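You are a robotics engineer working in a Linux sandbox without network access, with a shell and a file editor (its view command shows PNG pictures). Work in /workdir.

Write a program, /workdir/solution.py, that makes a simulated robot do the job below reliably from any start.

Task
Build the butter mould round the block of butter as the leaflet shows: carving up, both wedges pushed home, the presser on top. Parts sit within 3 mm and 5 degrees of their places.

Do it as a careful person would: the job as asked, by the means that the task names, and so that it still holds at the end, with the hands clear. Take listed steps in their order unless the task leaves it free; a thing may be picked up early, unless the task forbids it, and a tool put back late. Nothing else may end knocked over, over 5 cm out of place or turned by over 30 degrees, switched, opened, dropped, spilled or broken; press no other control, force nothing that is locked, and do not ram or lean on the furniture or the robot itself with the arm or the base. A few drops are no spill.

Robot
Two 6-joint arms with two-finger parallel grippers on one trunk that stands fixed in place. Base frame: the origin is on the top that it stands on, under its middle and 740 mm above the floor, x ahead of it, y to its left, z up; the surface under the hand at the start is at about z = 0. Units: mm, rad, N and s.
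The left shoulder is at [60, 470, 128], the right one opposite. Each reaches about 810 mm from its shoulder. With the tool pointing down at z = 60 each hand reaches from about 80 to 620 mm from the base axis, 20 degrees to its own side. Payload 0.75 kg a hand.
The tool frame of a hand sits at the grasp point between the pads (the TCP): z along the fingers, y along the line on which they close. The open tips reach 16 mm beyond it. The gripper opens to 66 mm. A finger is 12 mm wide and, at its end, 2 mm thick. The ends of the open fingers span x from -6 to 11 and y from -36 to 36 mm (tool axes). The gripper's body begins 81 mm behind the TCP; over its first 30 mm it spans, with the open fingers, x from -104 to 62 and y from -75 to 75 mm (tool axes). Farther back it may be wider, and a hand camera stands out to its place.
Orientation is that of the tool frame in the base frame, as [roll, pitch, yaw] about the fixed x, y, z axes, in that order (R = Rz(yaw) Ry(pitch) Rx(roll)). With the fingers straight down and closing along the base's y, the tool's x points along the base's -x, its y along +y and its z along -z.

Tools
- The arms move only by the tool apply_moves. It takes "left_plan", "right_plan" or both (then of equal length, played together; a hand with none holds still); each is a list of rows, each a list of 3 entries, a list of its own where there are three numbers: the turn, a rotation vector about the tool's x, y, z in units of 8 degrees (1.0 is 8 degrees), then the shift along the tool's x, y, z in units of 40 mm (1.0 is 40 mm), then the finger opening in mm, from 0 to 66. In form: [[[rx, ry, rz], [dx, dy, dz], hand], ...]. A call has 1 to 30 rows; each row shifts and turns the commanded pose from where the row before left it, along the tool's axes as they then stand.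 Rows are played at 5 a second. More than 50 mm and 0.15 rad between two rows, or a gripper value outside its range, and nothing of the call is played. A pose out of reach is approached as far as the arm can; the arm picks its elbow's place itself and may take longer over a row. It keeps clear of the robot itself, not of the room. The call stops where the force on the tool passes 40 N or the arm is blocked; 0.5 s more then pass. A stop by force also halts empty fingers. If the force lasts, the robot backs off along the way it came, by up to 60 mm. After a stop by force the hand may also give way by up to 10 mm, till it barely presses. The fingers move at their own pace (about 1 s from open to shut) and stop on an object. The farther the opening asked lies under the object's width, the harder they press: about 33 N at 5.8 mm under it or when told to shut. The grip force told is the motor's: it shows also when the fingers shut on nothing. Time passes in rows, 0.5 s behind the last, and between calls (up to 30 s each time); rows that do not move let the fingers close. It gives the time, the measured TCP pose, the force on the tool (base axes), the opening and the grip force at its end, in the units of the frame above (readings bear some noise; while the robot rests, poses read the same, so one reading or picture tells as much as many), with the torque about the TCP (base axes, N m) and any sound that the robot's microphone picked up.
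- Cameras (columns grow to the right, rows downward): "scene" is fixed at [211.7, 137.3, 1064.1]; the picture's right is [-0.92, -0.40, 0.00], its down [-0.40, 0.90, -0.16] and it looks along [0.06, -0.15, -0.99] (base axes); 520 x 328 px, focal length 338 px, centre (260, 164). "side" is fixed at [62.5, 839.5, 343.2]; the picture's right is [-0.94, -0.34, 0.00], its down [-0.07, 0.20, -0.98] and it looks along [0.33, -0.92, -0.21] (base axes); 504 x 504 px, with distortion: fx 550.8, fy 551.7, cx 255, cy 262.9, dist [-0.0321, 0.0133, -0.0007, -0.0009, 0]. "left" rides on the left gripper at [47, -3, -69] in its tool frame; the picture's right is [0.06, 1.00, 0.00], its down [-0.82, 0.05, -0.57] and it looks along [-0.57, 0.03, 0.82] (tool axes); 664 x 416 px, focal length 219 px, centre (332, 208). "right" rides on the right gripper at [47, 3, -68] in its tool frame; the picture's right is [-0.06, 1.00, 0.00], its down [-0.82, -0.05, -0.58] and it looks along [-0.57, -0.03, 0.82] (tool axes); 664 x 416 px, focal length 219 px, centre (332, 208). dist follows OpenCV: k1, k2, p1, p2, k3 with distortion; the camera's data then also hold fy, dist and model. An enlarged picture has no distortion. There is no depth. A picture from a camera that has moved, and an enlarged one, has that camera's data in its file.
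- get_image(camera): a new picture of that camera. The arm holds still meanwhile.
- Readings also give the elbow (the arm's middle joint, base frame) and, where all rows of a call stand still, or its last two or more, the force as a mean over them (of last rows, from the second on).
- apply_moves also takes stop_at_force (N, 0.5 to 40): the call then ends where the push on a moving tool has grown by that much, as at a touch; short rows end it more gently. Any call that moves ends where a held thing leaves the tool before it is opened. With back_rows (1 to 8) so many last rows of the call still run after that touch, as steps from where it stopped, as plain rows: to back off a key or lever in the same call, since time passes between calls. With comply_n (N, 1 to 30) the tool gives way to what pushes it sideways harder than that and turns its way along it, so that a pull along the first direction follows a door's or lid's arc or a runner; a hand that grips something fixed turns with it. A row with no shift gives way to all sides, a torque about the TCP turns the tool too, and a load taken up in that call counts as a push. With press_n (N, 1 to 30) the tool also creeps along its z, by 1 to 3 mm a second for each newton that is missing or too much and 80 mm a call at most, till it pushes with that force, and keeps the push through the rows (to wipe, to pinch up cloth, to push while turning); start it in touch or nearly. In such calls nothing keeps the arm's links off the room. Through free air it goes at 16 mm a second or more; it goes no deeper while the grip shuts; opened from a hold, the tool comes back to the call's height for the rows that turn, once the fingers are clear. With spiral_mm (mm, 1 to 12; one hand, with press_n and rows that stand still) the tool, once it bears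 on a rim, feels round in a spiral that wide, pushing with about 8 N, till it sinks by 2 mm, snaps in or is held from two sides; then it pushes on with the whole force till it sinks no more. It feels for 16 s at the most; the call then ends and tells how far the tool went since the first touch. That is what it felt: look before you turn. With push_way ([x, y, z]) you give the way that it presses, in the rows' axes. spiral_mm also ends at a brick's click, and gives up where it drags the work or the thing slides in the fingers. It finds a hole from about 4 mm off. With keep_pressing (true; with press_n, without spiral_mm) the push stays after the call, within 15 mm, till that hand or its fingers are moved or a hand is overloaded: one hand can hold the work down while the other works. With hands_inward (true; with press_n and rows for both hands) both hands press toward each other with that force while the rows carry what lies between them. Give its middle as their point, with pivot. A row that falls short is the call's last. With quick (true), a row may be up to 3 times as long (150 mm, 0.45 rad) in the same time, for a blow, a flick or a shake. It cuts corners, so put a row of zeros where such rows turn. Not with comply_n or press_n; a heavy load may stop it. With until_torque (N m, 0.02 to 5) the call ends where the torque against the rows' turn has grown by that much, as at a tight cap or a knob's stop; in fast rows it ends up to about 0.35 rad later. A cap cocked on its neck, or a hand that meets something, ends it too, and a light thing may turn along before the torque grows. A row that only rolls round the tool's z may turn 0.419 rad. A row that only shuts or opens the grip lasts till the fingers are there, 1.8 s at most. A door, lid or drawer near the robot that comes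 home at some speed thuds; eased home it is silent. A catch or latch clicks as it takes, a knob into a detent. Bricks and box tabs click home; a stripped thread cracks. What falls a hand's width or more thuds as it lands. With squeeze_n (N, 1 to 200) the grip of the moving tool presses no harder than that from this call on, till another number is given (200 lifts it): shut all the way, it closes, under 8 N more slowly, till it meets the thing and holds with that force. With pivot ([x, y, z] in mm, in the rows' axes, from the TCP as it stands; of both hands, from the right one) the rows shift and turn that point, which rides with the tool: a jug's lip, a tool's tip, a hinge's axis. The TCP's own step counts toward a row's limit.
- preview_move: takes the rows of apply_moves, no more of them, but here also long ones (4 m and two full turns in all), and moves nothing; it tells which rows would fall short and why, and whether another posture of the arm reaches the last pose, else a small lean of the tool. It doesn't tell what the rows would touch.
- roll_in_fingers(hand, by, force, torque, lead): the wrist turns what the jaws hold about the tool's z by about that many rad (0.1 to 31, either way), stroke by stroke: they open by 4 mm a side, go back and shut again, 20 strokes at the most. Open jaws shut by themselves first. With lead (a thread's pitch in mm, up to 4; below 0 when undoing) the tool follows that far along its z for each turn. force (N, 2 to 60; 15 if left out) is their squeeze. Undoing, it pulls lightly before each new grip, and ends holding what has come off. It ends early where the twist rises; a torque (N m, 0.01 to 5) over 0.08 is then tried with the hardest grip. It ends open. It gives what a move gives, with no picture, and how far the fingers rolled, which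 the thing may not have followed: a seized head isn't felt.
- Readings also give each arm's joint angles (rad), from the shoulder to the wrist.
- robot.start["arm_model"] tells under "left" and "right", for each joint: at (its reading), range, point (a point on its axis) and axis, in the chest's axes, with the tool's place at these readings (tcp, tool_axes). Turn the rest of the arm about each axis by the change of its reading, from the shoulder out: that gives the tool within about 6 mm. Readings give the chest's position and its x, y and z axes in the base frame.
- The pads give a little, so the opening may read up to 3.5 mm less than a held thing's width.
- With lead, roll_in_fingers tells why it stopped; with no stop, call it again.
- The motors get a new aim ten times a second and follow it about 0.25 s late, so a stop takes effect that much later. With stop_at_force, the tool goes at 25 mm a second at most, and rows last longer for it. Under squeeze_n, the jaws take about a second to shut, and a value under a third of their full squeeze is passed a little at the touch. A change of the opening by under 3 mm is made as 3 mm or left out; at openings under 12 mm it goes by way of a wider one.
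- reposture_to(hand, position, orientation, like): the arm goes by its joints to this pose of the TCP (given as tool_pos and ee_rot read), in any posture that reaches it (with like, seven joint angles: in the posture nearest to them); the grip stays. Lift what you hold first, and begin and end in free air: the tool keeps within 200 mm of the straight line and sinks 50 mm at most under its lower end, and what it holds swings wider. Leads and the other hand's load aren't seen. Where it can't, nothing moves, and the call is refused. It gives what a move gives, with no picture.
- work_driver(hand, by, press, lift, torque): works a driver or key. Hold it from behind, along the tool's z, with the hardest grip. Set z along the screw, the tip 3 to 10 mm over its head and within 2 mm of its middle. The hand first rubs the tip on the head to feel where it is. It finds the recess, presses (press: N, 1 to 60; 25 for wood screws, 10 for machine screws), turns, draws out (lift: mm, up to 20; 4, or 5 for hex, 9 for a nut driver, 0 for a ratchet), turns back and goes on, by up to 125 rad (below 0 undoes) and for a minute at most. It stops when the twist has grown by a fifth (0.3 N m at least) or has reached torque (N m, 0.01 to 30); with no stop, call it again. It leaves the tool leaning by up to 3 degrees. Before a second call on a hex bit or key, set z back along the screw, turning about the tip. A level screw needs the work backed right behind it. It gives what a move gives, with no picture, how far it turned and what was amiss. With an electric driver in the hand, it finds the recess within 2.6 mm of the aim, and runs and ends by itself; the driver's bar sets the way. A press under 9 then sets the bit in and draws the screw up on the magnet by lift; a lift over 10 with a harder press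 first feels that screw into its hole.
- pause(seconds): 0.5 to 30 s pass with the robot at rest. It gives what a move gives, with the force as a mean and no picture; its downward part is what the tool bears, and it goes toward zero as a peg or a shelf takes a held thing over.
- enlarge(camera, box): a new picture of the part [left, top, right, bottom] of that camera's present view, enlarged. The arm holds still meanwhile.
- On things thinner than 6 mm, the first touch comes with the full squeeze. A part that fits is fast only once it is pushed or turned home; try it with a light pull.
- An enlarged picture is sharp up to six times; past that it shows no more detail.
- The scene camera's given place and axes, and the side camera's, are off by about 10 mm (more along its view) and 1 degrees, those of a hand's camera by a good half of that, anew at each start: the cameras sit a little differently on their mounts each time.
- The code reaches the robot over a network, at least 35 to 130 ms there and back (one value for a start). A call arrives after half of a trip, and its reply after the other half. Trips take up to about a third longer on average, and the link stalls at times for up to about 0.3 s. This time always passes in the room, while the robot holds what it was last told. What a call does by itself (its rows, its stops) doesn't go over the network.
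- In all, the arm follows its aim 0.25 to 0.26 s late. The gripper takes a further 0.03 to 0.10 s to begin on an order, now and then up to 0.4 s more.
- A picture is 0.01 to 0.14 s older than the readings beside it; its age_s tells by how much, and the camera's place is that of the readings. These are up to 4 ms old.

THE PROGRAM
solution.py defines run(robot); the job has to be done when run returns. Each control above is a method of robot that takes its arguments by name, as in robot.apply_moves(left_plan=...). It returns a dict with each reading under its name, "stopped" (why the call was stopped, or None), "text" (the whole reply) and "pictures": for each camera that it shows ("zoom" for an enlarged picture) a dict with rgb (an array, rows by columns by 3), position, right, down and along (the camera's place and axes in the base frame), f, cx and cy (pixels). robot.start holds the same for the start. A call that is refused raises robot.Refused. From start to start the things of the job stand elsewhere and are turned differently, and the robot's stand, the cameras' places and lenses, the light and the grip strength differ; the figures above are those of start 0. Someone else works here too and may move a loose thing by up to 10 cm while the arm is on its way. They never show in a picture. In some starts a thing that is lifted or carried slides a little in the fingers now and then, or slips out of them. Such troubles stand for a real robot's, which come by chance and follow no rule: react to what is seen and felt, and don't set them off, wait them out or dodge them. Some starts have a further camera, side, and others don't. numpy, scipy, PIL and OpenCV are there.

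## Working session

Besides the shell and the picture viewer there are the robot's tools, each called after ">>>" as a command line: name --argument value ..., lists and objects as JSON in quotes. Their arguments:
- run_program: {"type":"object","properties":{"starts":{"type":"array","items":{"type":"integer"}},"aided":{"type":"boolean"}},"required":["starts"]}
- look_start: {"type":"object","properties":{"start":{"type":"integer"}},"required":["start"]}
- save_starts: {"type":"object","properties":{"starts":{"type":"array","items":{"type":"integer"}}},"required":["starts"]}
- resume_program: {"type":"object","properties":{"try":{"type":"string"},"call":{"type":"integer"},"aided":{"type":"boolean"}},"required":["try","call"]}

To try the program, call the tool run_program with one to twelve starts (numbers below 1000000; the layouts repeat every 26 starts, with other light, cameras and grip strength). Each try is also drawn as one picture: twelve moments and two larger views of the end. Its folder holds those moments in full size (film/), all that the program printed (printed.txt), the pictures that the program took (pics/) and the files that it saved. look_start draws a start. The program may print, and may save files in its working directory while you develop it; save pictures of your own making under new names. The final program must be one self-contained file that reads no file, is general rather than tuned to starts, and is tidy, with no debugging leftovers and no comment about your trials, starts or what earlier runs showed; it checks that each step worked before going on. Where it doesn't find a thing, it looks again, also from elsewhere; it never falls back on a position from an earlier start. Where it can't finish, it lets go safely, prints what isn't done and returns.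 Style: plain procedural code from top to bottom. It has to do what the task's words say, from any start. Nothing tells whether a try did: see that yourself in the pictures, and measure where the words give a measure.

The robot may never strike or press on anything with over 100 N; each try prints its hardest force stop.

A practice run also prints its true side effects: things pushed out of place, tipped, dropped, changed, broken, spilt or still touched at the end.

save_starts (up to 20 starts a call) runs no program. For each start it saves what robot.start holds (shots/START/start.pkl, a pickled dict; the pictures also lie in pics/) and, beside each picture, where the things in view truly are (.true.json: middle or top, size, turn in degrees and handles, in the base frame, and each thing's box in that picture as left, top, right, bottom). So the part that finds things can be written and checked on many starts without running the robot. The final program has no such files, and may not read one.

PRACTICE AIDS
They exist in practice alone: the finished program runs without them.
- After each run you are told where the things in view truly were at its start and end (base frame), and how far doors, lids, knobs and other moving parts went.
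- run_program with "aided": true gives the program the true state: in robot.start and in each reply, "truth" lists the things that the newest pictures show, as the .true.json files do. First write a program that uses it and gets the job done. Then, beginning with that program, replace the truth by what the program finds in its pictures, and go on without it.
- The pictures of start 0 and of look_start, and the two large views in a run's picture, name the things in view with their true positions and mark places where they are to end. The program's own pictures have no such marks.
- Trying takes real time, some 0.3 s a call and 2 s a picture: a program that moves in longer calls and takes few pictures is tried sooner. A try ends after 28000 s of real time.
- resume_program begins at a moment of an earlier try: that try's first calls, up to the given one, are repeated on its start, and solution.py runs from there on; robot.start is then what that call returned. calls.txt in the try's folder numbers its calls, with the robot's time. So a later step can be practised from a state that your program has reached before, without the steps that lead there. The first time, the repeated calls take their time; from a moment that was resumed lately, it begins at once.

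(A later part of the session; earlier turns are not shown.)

```bash
cd /workdir; ls runs/002_start0 runs/002_start0/*; cat runs/002_start0/calls.txt; cat runs/002_start0/printed.txt | head -30
```

```text
runs/002_start0/calls.txt
runs/002_start0/film.png
runs/002_start0/printed.txt
runs/002_start0/solution.py

runs/002_start0:
calls.txt
film
film.png
pics
printed.txt
solution.py

runs/002_start0/film:
00_0s.png
01_0s.png
02_0s.png
03_0s.png
04_0s.png
05_0s.png
06_1s.png
07_1s.png
08_1s.png
09_1s.png
10_1s.png
11_1s.png

runs/002_start0/pics:
000_left.json
000_left.png
000_right.json
000_right.png
000_scene.json
000_scene.png
000_side.json
000_side.png
001_zoom.json
001_zoom.png
002_zoom.json
002_zoom.png
003_zoom.json
003_zoom.png
004_zoom.json
004_zoom.png
005_zoom.json
005_zoom.png
006_zoom.json
006_zoom.png
007_zoom.json
007_zoom.png
1 0.1 s enlarge
2 0.2 s enlarge
3 0.2 s enlarge
4 0.3 s enlarge
5 0.4 s enlarge
6 0.5 s enlarge
7 0.5 s enlarge
8 1.3 s apply_moves
1.93 times; it has an f, cx and cy of its own
{'position': array([279.9, 131.3, 285.7]), 'right': array([-0.0535,  0.9984,  0.0155]), 'down': array([0.8244, 0.0353, 0.5649]), 'along': array([ 0.5635,  0.0431, -0.825 ]), 'f': 607.3, 'cx': 656.5, 'cy': 438.2, 'age_s': 0.032, 'rgb': (416, 664, 3)}
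t: 1.3
left_tool_pos: [324.4, 136.9, 234.8]
left_ee_rot: [3.12, -0.017, 3.136]
left_wrist_force: [-2.3, 3.4, -2.4]
left_ft_torque: [-0.04, 0.02, 0.03]
left_finger_gap: 66.0
left_grip_force: 0.1
left_joint angles: [0.899, 0.251, 0.0, 1.216, 0.002, 1.702, 0.894]
left_elbow: [142.0, 366.0, 403.8]
right_tool_pos: [370.0, -190.4, 216.8]
right_ee_rot: [-3.126, -0.019, -3.136]
right_wrist_force: [-1.7, -2.2, -0.2]
right_ft_torque: [-0.01, -0.09, 0.0]
right_finger_gap: 66.0
right_grip_force: 0.1
right_joint angles: [0.733, 0.216, 0.0, 1.326, 0.002, 1.625, 0.726]
right_elbow: [151.0, -388.0, 407.9]
left joints allow a turn about the tool's z of: [3.84, -2.094]
chest position: [-0.0, 0.2, 128.0]
chest axes: [[1.0, 0.0, 0.0], [0.0, 1.0, 0.0], [0.0, 0.0, 1.0]] []
['Refused', '__class__', '__delattr__', '__dict__', '__dir__', '__doc__', '__eq__', '__firstlineno__', '__format__', '__ge__', '__getattr__', '__getattribute__', '__getstate__', '__gt__', '__hash__', '__init__', '__init_subclass__', '__le__', '__lt__', '__module__', '__ne__', '__new__', '__reduce__', '__reduce_ex__', '__repr__', '__setattr__', '__sizeof__', '__static_attributes__', '__str__', '__subclasshook__', '__weakref__', '_answer', '_n', 'start']
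```

View /workdir/runs/002_start0/film.png

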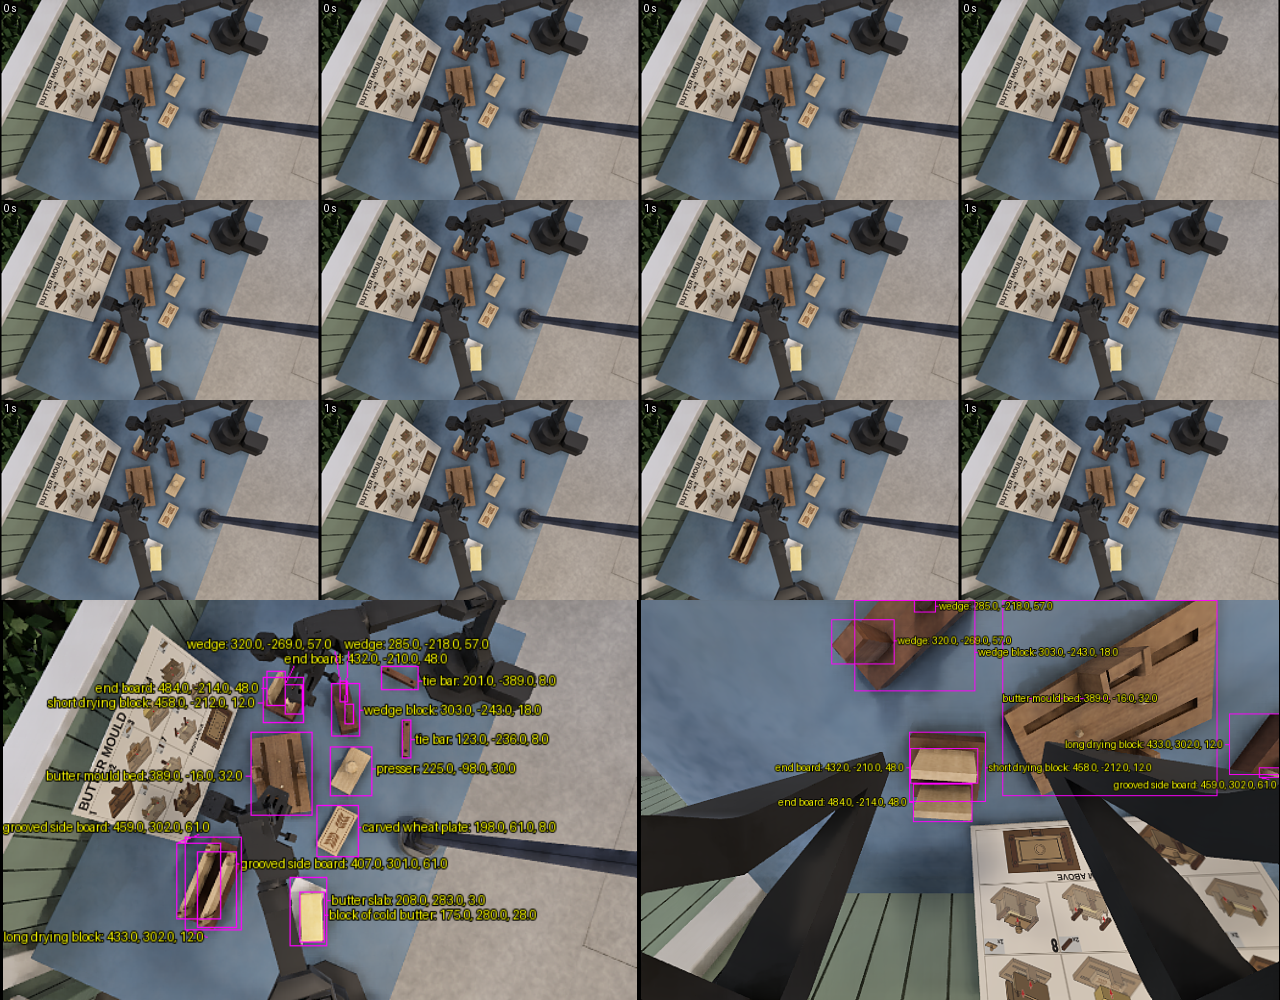

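```bash
cd /workdir; cat > mont.py <<'E'
import sys, cv2, numpy as np
def mont(files, out, cols=3, w=None):
    ims=[cv2.imread(f) if isinstance(f,str) else f for f in files]
    if w: ims=[cv2.resize(i,(w,int(i.shape[0]*w/i.shape[1])),interpolation=cv2.INTER_AREA if i.shape[1]>w else cv2.INTER_CUBIC) for i in ims]
    H=max(i.shape[0] for i in ims); W=max(i.shape[1] for i in ims)
    rows=(len(ims)+cols-1)//cols
    m=np.zeros((rows*H,cols*W,3),np.uint8)
    for k,i in enumerate(ims):
        m[k//cols*H:k//cols*H+i.shape[0],k%cols*W:k%cols*W+i.shape[1]]=i
        if isinstance(files[k],str): cv2.putText(m,files[k].split('/')[-1][:-4],(k%cols*W+3,k//cols*H+14),0,0.5,(0,255,255),1)
    cv2.imwrite(out,m)
if __name__=='__main__':
    mont(sys.argv[3:],'/workdir/m.png',int(sys.argv[1]),int(sys.argv[2]) or None)
E
python3 mont.py 3 0 runs/002_start0/pics/00[1-7]_zoom.png
```

```text
(no output)
```

View /workdir/m.png

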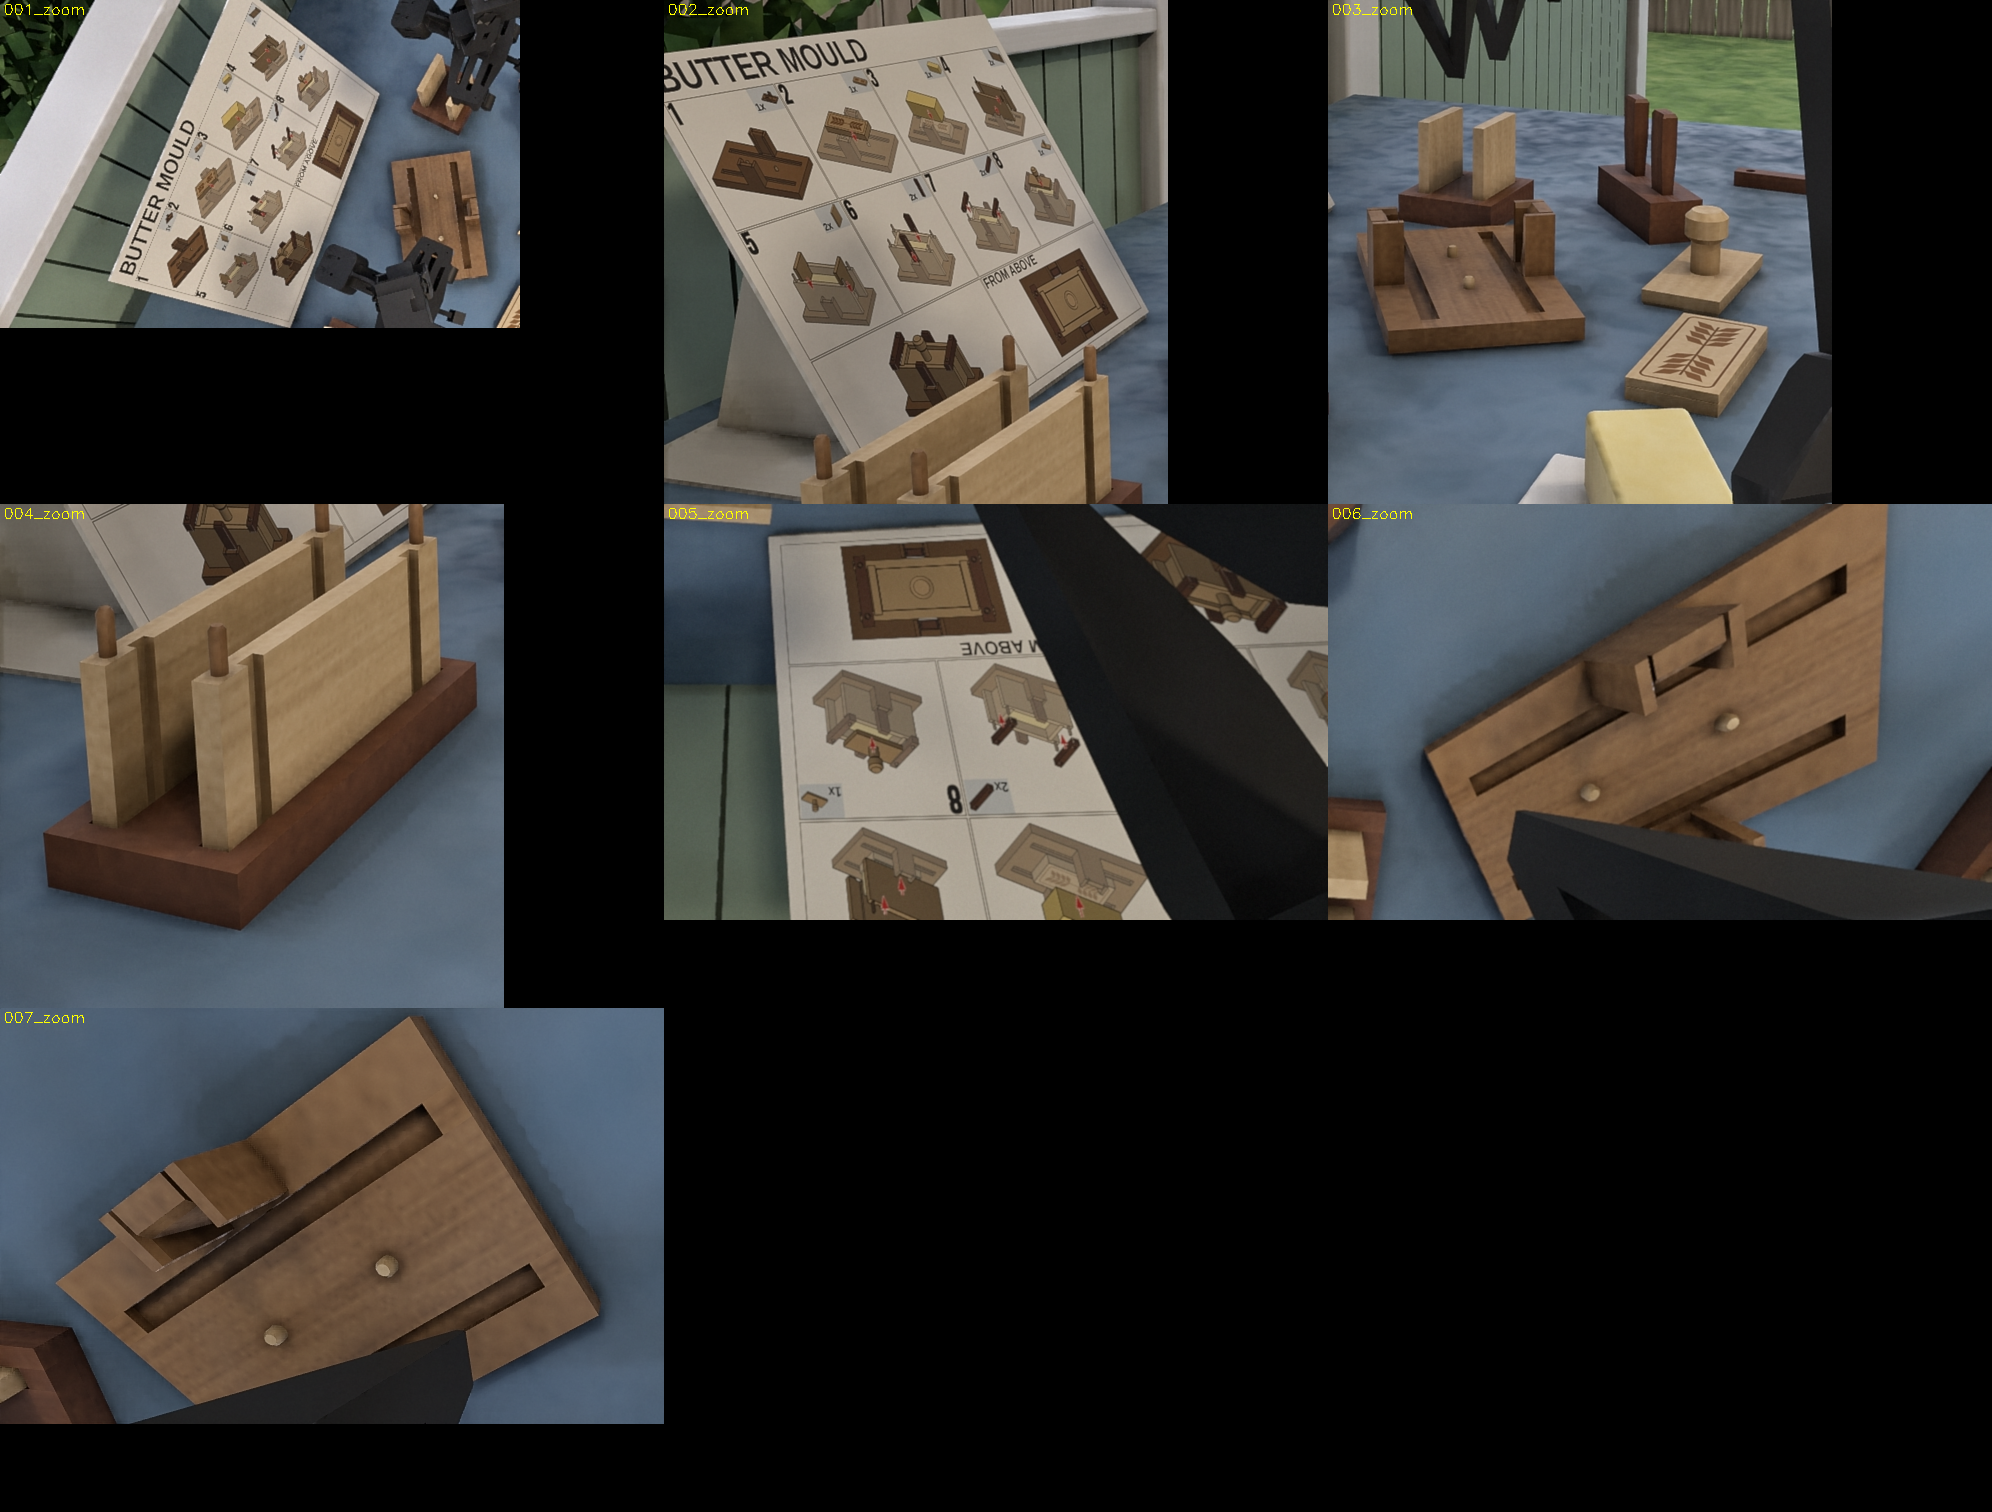

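```bash
cd /workdir; python3 mont.py 2 0 shots/3/pics/000_scene.png shots/3/pics/000_side.png shots/3/pics/000_left.png shots/3/pics/000_right.png; cat > solution.py <<'E'
import numpy as np
def run(robot):
    # leaflet cells in scene camera of start 3
    for (x,y) in [(198,40),(231,40),(264,40),(297,40),(199,68),(231,68),(264,68),(297,68),(215,93),(281,93)]:
        robot.enlarge(camera="scene", box=[x-24,y-15,x+24,y+15])
E
```

```text
(no output)
```

View /workdir/m.png

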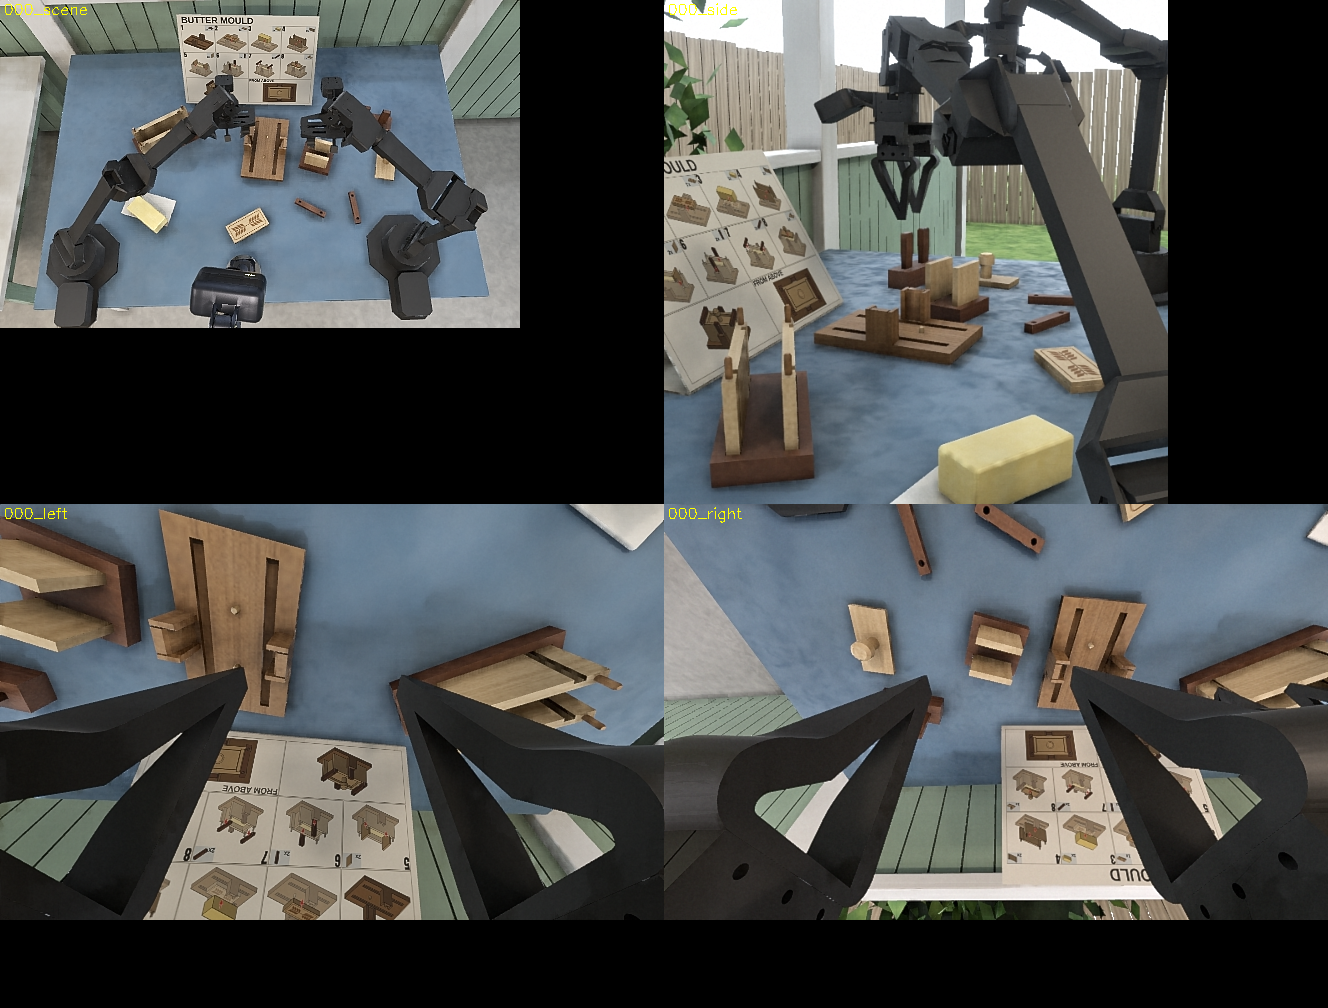

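```bash
cd /workdir; python3 - <<'E'
import json,pickle,numpy as np
np.set_printoptions(precision=1,suppress=True,linewidth=200)
for s in range(13):
    d=pickle.load(open(f'shots/{s}/start.pkl','rb'))
    seen={}
    for c in ['scene','left','right','side']:
        try: dd=json.load(open(f'shots/{s}/pics/000_{c}.true.json'))
        except: continue
        for t in dd['things']: seen[(t['name'],tuple(t['centre']))]=t
    m=d['arm_model']
    L=np.array(m['left']['point'][1])+d['chest position']; R=np.array(m['right']['point'][1])+d['chest position']
    P=np.array(m['left']['point']); 
    print('--',s,L,R,list(d['pictures']), 'links',[round(float(np.linalg.norm(P[a]-P[b])),1) for a,b in [(1,3),(3,5)]], round(float(np.linalg.norm(P[5]-m['left']['tcp'])),1), d['left_tool_pos'],d['right_tool_pos'], 'scene',d['pictures']['scene']['position'],d['pictures']['scene']['f'], 'hand f', d['pictures']['left']['f'],d['pictures']['right']['f'])
    out=[]
    for k,t in sorted(seen.items()):
        if 'block' in t['name'] and 'butter' not in t['name'] or t['name'] in('leaflet','butter slab'): continue
        c=np.array(t['centre'])
        out.append(f"{t['name'].split()[-1]}:{np.linalg.norm((c-L)[:2]):.0f}/{np.linalg.norm((c-R)[:2]):.0f}")
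    print('    ',' '.join(out))
E
```

```text
-- 0 [ 60.  470.2 128. ] [  60.  -469.8  128. ] ['scene', 'right', 'left', 'side'] links [305.9, 300.0] 199.8 [325.9, 135.1, 216.6] [370.4, -190.2, 216.8] scene [ 211.7  137.3 1064.1] 338.1 hand f 219.0 219.0
     butter:222/759 bed:587/561 plate:432/548 board:775/454 board:805/495 board:386/845 board:433/869 presser:592/407 bar:709/242 bar:871/163 wedge:724/338 wedge:784/329
-- 1 [ 59.8 470.1 128. ] [  59.8 -469.9  128. ] ['scene', 'right', 'left', 'side'] links [305.9, 300.0] 199.8 [324.2, 139.3, 216.6] [277.5, -75.7, 250.0] scene [ 378.4  -40.3 1108. ] 301.6 hand f 219.0 219.0
     butter:167/1012 bed:480/645 plate:228/778 board:668/429 board:687/467 board:328/946 board:380/947 presser:307/644 bar:540/413 bar:791/224 wedge:883/434 wedge:834/469
-- 2 [ 60.1 469.9 128.1] [  60.1 -470.1  128.1] ['scene', 'right', 'left', 'side'] links [305.8, 300.0] 199.8 [287.5, 1.0, 215.3] [396.0, -357.0, 255.0] scene [ -80.7  273.7 1382.2] 450.6 hand f 219.0 219.0
     butter:205/882 bed:578/494 plate:453/496 board:769/343 board:796/380 board:398/772 board:442/794 presser:695/277 bar:858/152 bar:918/411 wedge:992/286 wedge:940/307
-- 3 [ 59.9 469.9 127.9] [  59.9 -470.1  127.9] ['scene', 'right', 'left', 'side'] links [305.9, 299.9] 199.7 [350.7, 32.4, 214.9] [269.0, -230.8, 323.5] scene [-178.9  -60.8 1350.6] 450.6 hand f 219.0 219.0
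     butter:222/764 bed:640/517 plate:491/464 board:749/361 board:782/390 board:431/783 board:459/826 presser:965/277 bar:821/183 bar:689/295 wedge:1005/404 wedge:957/426
-- 4 [ 60.1 470.1 127.8] [  60.1 -469.9  127.8] ['scene', 'right', 'left', 'side'] links [305.8, 300.0] 199.7 [344.0, 75.3, 215.7] [293.8, -196.8, 277.6] scene [ 557.  -212.  1012.3] 351.1 hand f 219.0 219.0
     butter:229/837 bed:527/466 plate:385/614 board:747/319 board:762/359 board:375/828 board:425/841 presser:681/541 bar:858/193 bar:916/296 wedge:831/433 wedge:893/438
-- 5 [ 59.9 469.8 127.8] [  59.9 -470.2  127.8] ['scene', 'right', 'left', 'side'] links [305.9, 300.0] 199.7 [320.4, 147.9, 217.0] [394.9, -469.8, 208.7] scene [  65.5  169.6 1126.8] 427.6 hand f 219.0 219.0
     butter:167/974 bed:458/562 plate:258/776 board:685/461 board:703/503 board:410/805 board:450/836 presser:809/276 bar:608/350 bar:819/595 wedge:783/414 wedge:840/384
-- 6 [ 60.1 470.3 128. ] [  60.1 -469.7  128. ] ['scene', 'right', 'left', 'side'] links [305.9, 299.9] 199.7 [343.2, 83.1, 236.5] [330.3, -257.1, 277.9] scene [ 379.9 -181.1 1168.3] 315.3 hand f 219.0 219.0
     butter:185/905 bed:515/450 plate:363/656 board:715/412 board:718/461 board:424/850 board:469/877 presser:760/261 bar:1007/266 bar:1030/370 wedge:906/303 wedge:854/337
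-- 7 [ 59.9 469.9 127.8] [  59.9 -470.1  127.8] ['scene', 'right', 'left', 'side'] links [305.9, 300.0] 199.8 [287.5, 19.3, 215.5] [387.3, -373.0, 254.3] scene [ -24.5   54.4 1128.3] 371.4 hand f 219.0 219.0
     butter:199/798 bed:661/467 plate:404/548 board:879/392 board:889/444 board:394/772 board:444/780 presser:1019/170 bar:747/239 bar:1151/452 wedge:975/362 wedge:1036/376
-- 8 [ 60.2 469.8 128. ] [  60.2 -470.2  128. ] ['scene', 'right', 'left', 'side'] links [305.9, 300.0] 199.8 [348.2, 54.4, 215.4] [357.3, -215.0, 217.8] scene [ -96.3  232.6 1435. ] 450.6 hand f 219.0 219.0
     butter:237/984 bed:543/564 plate:335/721 board:703/418 board:728/454 board:387/805 board:427/836 presser:576/372 bar:421/560 bar:817/464 wedge:901/266 wedge:861/315
-- 9 [ 60.1 470.  127.7] [  60.1 -470.   127.7] ['scene', 'right', 'left', 'side'] links [305.8, 300.1] 199.8 [350.0, 37.9, 215.1] [394.5, -468.3, 207.3] scene [ 189.2   24.8 1468.8] 450.6 hand f 219.0 219.0
     butter:163/884 bed:614/532 plate:383/575 board:790/520 board:835/549 board:451/750 board:497/770 presser:734/391 bar:769/177 bar:702/332 wedge:936/384 wedge:880/403
-- 10 [ 60.  470.  128.1] [  60.  -470.   128.1] ['scene', 'right', 'left', 'side'] links [305.9, 300.0] 199.7 [322.7, 144.0, 217.0] [269.3, -101.6, 272.6] scene [ 118.3 -114.5 1053.8] 335.5 hand f 219.0 219.0
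     butter:183/912 bed:475/555 plate:336/702 board:695/523 board:738/547 board:421/820 board:464/849 presser:582/420 bar:657/287 bar:816/188 wedge:799/337 wedge:742/378
-- 11 [ 60.1 470.  127.9] [  60.1 -470.   127.9] ['scene', 'right', 'left', 'side'] links [305.9, 300.1] 199.8 [328.6, 127.9, 216.2] [394.9, -469.7, 208.1] scene [  98.5   93.7 1097.6] 442.3 hand f 219.0 219.0
     butter:174/924 bed:451/601 plate:270/815 board:636/451 board:678/461 board:346/926 board:397/942 presser:705/243 bar:893/151 bar:863/365 wedge:794/305 wedge:856/290
-- 12 [ 60.  469.9 128.1] [  60.  -470.1  128.1] ['scene', 'right', 'left', 'side'] links [305.9, 299.9] 199.7 [324.3, 139.7, 217.5] [332.1, -115.7, 241.0] scene [ 395.2  140.1 1132.9] 298.7 hand f 219.0 219.0
     butter:205/1031 bed:524/630 plate:228/744 board:698/502 board:731/537 board:385/904 board:435/928 presser:648/406 bar:704/241 bar:481/491 wedge:835/478 wedge:898/489
```

>>> run_program --starts '[3]' --aided true

```text
start 3: the program ran to its end; ended at 1 s after 10 calls; force stops 0; side effects: none; picture: runs/003_start3/film.png
truly, at the start (base frame, mm): butter mould bed middle [394.0, -76.0, 32.0], turned 172.0 degrees; carved wheat plate middle [143.0, -14.0, 8.0], turned 118.0 degrees; block of cold butter middle [182.0, 284.0, 28.0], turned -130.0 degrees; grooved side board middle [416.0, 227.0, 61.0], turned -63.0 degrees; grooved side board middle [463.0, 251.0, 61.0], turned -63.0 degrees; end board middle [328.0, -229.0, 48.0], turned -18.0 degrees; end board middle [378.0, -245.0, 48.0], turned -18.0 degrees; wedge middle [479.0, -391.0, 57.0], turned -105.0 degrees; tie bar middle [192.0, -206.0, 8.0], turned 150.0 degrees; wedge middle [463.0, -451.0, 57.0], turned -105.0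 degrees; tie bar middle [189.0, -341.0, 8.0], turned -83.0 degrees; presser middle [336.0, -455.0, 30.0], turned 168.0 degrees; long drying block middle [440.0, 239.0, 12.0], turned -63.0 degrees; short drying block middle [353.0, -237.0, 12.0], turned -108.0 degrees; leaflet middle [654.0, -31.0, 133.0], turned -93.0 degrees; butter slab middle [211.0, 287.0, 3.0], turned -108.0 degrees
truly, at the end (base frame, mm): butter mould bed middle [394.0, -76.0, 32.0], turned 172.0 degrees; carved wheat plate middle [143.0, -14.0, 8.0], turned 118.0 degrees; block of cold butter middle [182.0, 284.0, 28.0], turned -130.0 degrees; grooved side board middle [416.0, 227.0, 61.0], turned -63.0 degrees; grooved side board middle [463.0, 251.0, 61.0], turned -63.0 degrees; end board middle [328.0, -229.0, 48.0], turned -18.0 degrees; end board middle [378.0, -245.0, 48.0], turned -18.0 degrees; wedge middle [479.0, -391.0, 57.0], turned -105.0 degrees; tie bar middle [192.0, -206.0, 8.0], turned 150.0 degrees; wedge middle [463.0, -451.0, 57.0], turned -105.0 degrees; tie bar middle [189.0, -341.0, 8.0], turned -83.0 degrees; presser middle [336.0, -455.0, 30.0], turned 168.0 degrees; long drying block middle [440.0, 239.0, 12.0], turned -63.0 degrees; short drying block middle [353.0, -237.0, 12.0], turned -108.0 degrees; leaflet middle [654.0, -31.0, 133.0], turned -93.0 degrees; butter slab middle [211.0, 287.0, 3.0], turned -108.0 degrees
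```

```bash
cd /workdir; python3 mont.py 3 0 runs/003_start3/pics/0*_zoom.png
```

```text
(no output)
```

View /workdir/m.png

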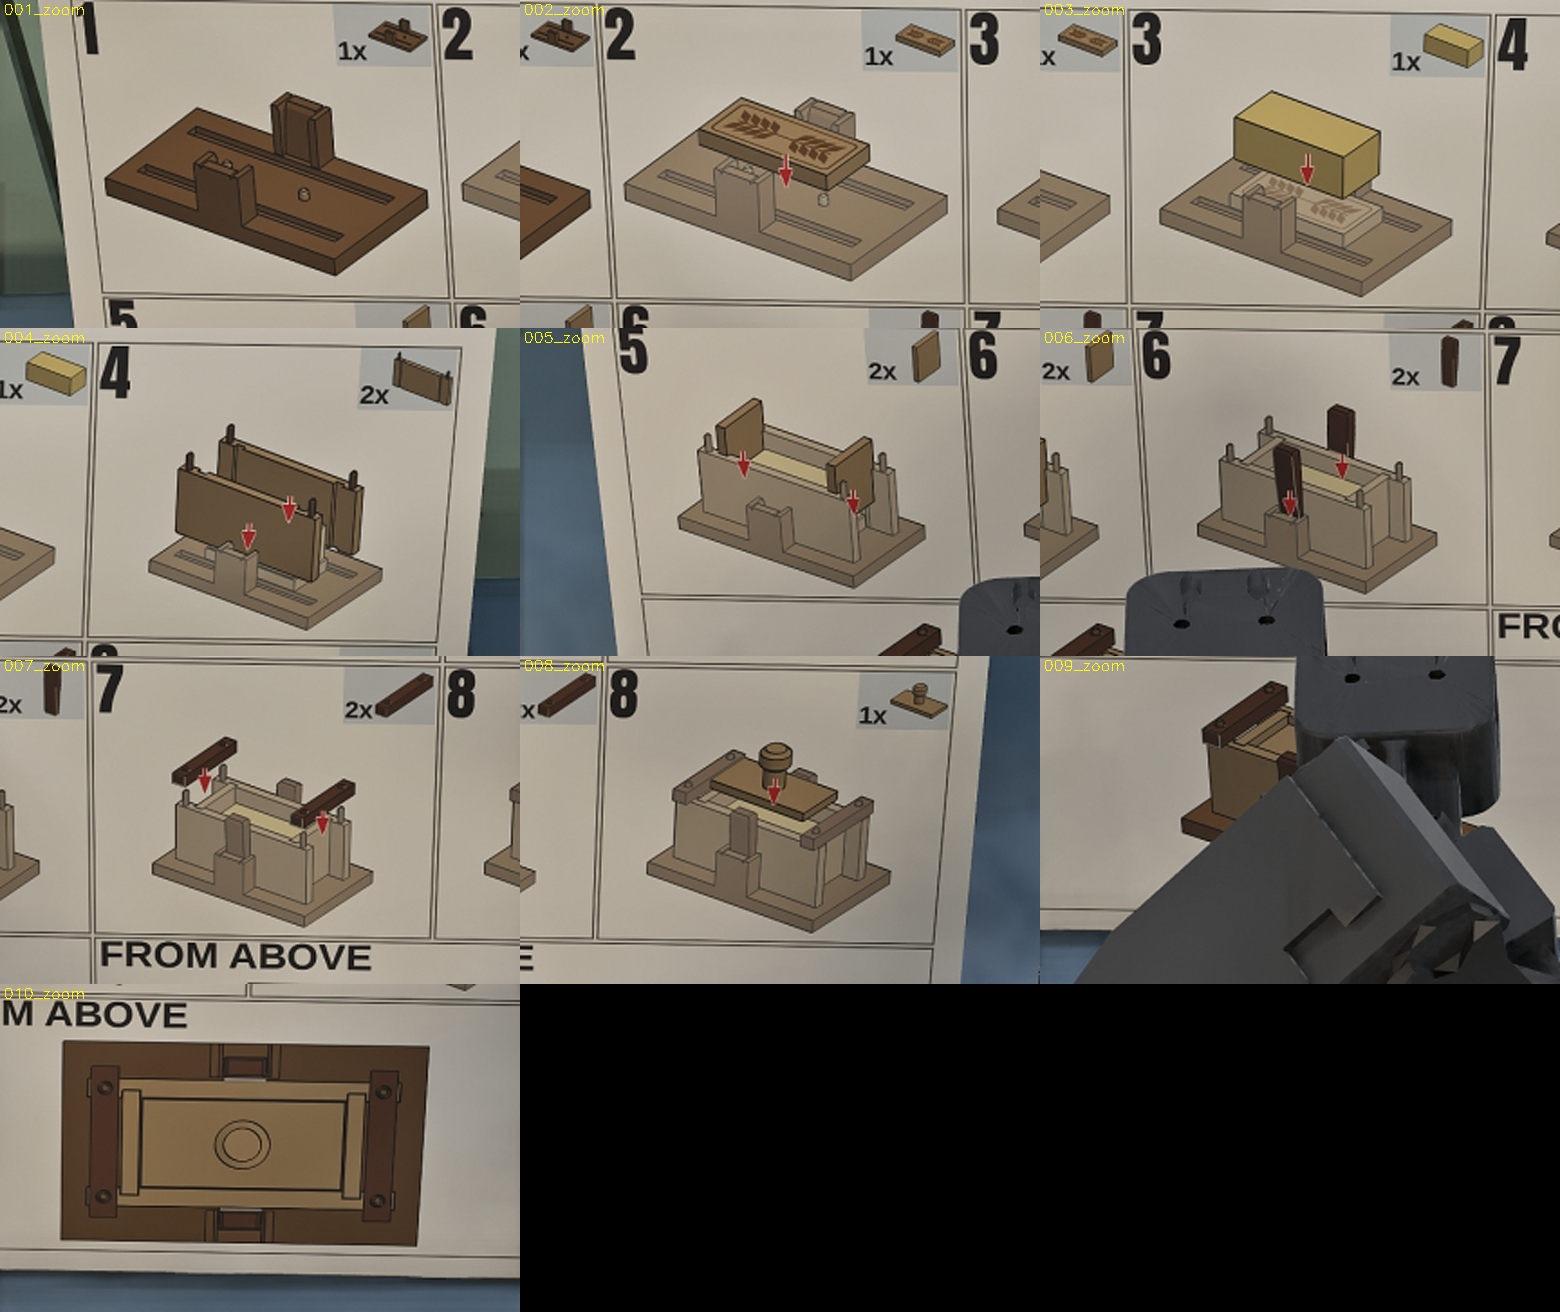

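```bash
mkdir -p /workdir/dev; cd /workdir
cat > solution.py <<'E'
import numpy as np
from scipy.spatial.transform import Rotation as Rot
np.set_printoptions(precision=2,suppress=True,linewidth=200)
def pose(r,h):
    T=np.eye(4); T[:3,:3]=Rot.from_euler('xyz',r[h+'_ee_rot']).as_matrix(); T[:3,3]=r[h+'_tool_pos']; return T
def run(robot):
    r=robot.start
    def show(tag,r):
        print(tag, r['t'], r['left_tool_pos'], r['left_ee_rot'], r['left_wrist_force'], r['left_finger_gap'], r['stopped'], r['left_joint angles'])
    show('start',r)
    def mv(d,n=1,g=66,tag=''):
        r=robot.apply_moves(left_plan=[[[0,0,0],[x/40/n for x in d],g]]*n); show(str(d)+tag,r); return r
    mv([0,0,0]);mv([0,0,0]);mv([0,0,0])
    mv([40,20,0],2); mv([0,0,0]); mv([0,0,0],10)
    for k in range(8): mv([0.5,0,0])
    for k in range(12): mv([-0.5,0,0])
    for k in range(10): mv([0,0,1])
    for k in range(10): mv([0,0,-1])
    for k in range(8): mv([0,1,0])
    for k in range(8): mv([0,-1,0])
    r=robot.pause(seconds=5); show('pause',r); print(r['text'])
    r=robot.preview_move(left_plan=[[[0,0,0],[-10,0,0],66]]); print(r['text']); print(r.keys())
    r=robot.get_image(camera='left'); print(r['text']); print(r.keys()); print(r['truth'][:2] if isinstance(r['truth'],list) else r['truth'])
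    for g in (66,40,20,0):
        mv([0,0,0],1,g)
        robot.get_image(camera='left')
        robot.enlarge(camera='left',box=[222,139,442,277])
    robot.enlarge(camera='side',box=[150,0,350,250])
E
```

```text
(no output)
```

>>> run_program --starts '[3]' --aided true

```text
start 3: the program ran to its end; ended at 63 s after 78 calls; force stops 0; side effects: none; picture: runs/004_start3/film.png
truly, at the start (base frame, mm): butter mould bed middle [394.0, -76.0, 32.0], turned 172.0 degrees; carved wheat plate middle [143.0, -14.0, 8.0], turned 118.0 degrees; block of cold butter middle [182.0, 284.0, 28.0], turned -130.0 degrees; grooved side board middle [416.0, 227.0, 61.0], turned -63.0 degrees; grooved side board middle [463.0, 251.0, 61.0], turned -63.0 degrees; end board middle [328.0, -229.0, 48.0], turned -18.0 degrees; end board middle [378.0, -245.0, 48.0], turned -18.0 degrees; wedge middle [479.0, -391.0, 57.0], turned -105.0 degrees; tie bar middle [192.0, -206.0, 8.0], turned 150.0 degrees; wedge middle [463.0, -451.0, 57.0], turned -105.0 degrees; tie bar middle [189.0, -341.0, 8.0], turned -83.0 degrees; presser middle [336.0, -455.0, 30.0], turned 168.0 degrees; long drying block middle [440.0, 239.0, 12.0], turned -63.0 degrees; short drying block middle [353.0, -237.0, 12.0], turned -108.0 degrees; leaflet middle [654.0, -31.0, 133.0], turned -93.0 degrees; butter slab middle [211.0, 287.0, 3.0], turned -108.0 degrees
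truly, at the end (base frame, mm): butter mould bed middle [394.0, -76.0, 32.0], turned 172.0 degrees; carved wheat plate middle [143.0, -14.0, 8.0], turned 118.0 degrees; block of cold butter middle [182.0, 284.0, 28.0], turned -130.0 degrees; grooved side board middle [416.0, 227.0, 61.0], turned -63.0 degrees; grooved side board middle [463.0, 251.0, 61.0], turned -63.0 degrees; end board middle [328.0, -229.0, 48.0], turned -18.0 degrees; end board middle [378.0, -245.0, 48.0], turned -18.0 degrees; wedge middle [479.0, -391.0, 57.0], turned -105.0 degrees; tie bar middle [192.0, -206.0, 8.0], turned 150.0 degrees; wedge middle [463.0, -451.0, 57.0], turned -105.0 degrees; tie bar middle [189.0, -341.0, 8.0], turned -83.0 degrees; presser middle [336.0, -455.0, 30.0], turned 168.0 degrees; long drying block middle [440.0, 239.0, 12.0], turned -63.0 degrees; short drying block middle [353.0, -237.0, 12.0], turned -108.0 degrees; butter slab middle [211.0, 287.0, 3.0], turned -108.0 degrees; leaflet middle [654.0, -31.0, 133.0], turned -93.0 degrees
] [-3.0, 4.7, -1.9] 65.9 None [1.023, 0.487, 0.0, 0.92, 0.003, 1.766, 1.014]
[0, -1, 0] 50.3 [312.0, 57.0, 217.5] [3.122, -0.014, 3.135] [-2.9, 6.3, -2.9] 65.9 None [1.023, 0.487, 0.0, 0.913, 0.003, 1.766, 1.014]
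[0, -1, 0] 51.1 [312.2, 56.3, 218.0] [3.124, -0.014, 3.135] [-4.3, 6.2, -3.2] 65.9 None [1.023, 0.489, 0.0, 0.904, 0.003, 1.77, 1.014]
[0, -1, 0] 51.9 [312.6, 55.8, 218.8] [3.124, -0.012, 3.135] [-5.1, 7.0, -2.9] 65.9 None [1.023, 0.492, 0.0, 0.897, 0.003, 1.775, 1.016]
pause 57.5 [312.6, 55.1, 218.5] [3.126, -0.012, 3.135] [-3.0, 6.4, -2.7] 65.9 None [1.023, 0.496, 0.0, 0.892, 0.003, 1.775, 1.016]
t: 57.5
left_tool_pos: [312.6, 55.1, 218.5]
left_ee_rot: [3.126, -0.012, 3.135]
left_wrist_force: [-3.0, 6.4, -2.7]
left_mean force: [-3.4, 6.04, -2.72]
left_ft_torque: [0.03, -0.07, 0.01]
left_finger_gap: 65.9
left_grip_force: 0.1
left_joint angles: [1.023, 0.496, 0.0, 0.892, 0.003, 1.775, 1.016]
left_elbow: [161.9, 303.9, 364.0]
right_tool_pos: [269.0, -230.9, 323.0]
right_ee_rot: [-3.129, -0.016, -3.14]
right_wrist_force: [0.7, 0.3, 0.0]
right_mean force: [-0.01, 0.14, -0.03]
right_ft_torque: [-0.01, 0.01, -0.02]
right_finger_gap: 65.9
right_grip_force: 0.0
right_joint angles: [0.85, -0.079, 0.0, 1.342, 0.005, 1.899, 0.848]
right_elbow: [84.0, -442.9, 432.1]
chest position: [-0.1, -0.1, 127.9]
chest axes: [[1.0, 0.0, 0.0], [0.0, 1.0, 0.0], [0.0, 0.0, 1.0]]
left hand would fall short: row 1 (row 1: the arm is stretched; short by 330.0 mm and 0.0 rad; no clear posture reaches the last pose from here)
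dict_keys(['stopped', 'text', 'left hand would fall short', 'truth', 'pictures'])
taken
dict_keys(['stopped', 'text', 'taken', 'truth', 'pictures'])
[{'name': 'butter mould bed', 'centre': [394.0, -76.0, 32.0], 'size': [210.0, 132.0, 64.0], 'yaw': 172.0, 'tilt': 0, 'foot_top_z': [0.0, 64.0]}, {'name': 'carved wheat plate', 'centre': [143.0, -14.0, 8.0], 'size': [118.0, 58.0, 15.0], 'yaw': 118.0, 'tilt': 0, 'foot_top_z': [0.0, 15.0]}]
[0, 0, 0] 58.5 [312.6, 55.0, 218.6] [3.126, -0.012, 3.135] [-3.5, 5.1, -2.3] 65.9 None [1.023, 0.496, 0.0, 0.892, 0.003, 1.775, 1.016]
[0, 0, 0] 59.9 [313.0, 55.3, 218.7] [3.124, -0.009, 3.135] [-2.0, 4.5, -1.7] 40.0 None [1.023, 0.496, 0.0, 0.892, 0.0, 1.775, 1.016]
[0, 0, 0] 61.1 [312.7, 55.1, 218.6] [3.121, -0.012, 3.135] [-4.0, 7.0, -3.4] 20.0 None [1.023, 0.501, 0.0, 0.885, 0.0, 1.782, 1.016]
[0, 0, 0] 62.3 [313.9, 53.1, 218.4] [3.129, -0.008, 3.135] [1.7, -1.6, 0.7] 0.0 None [1.023, 0.501, 0.0, 0.883, 0.0, 1.772, 1.016]
```

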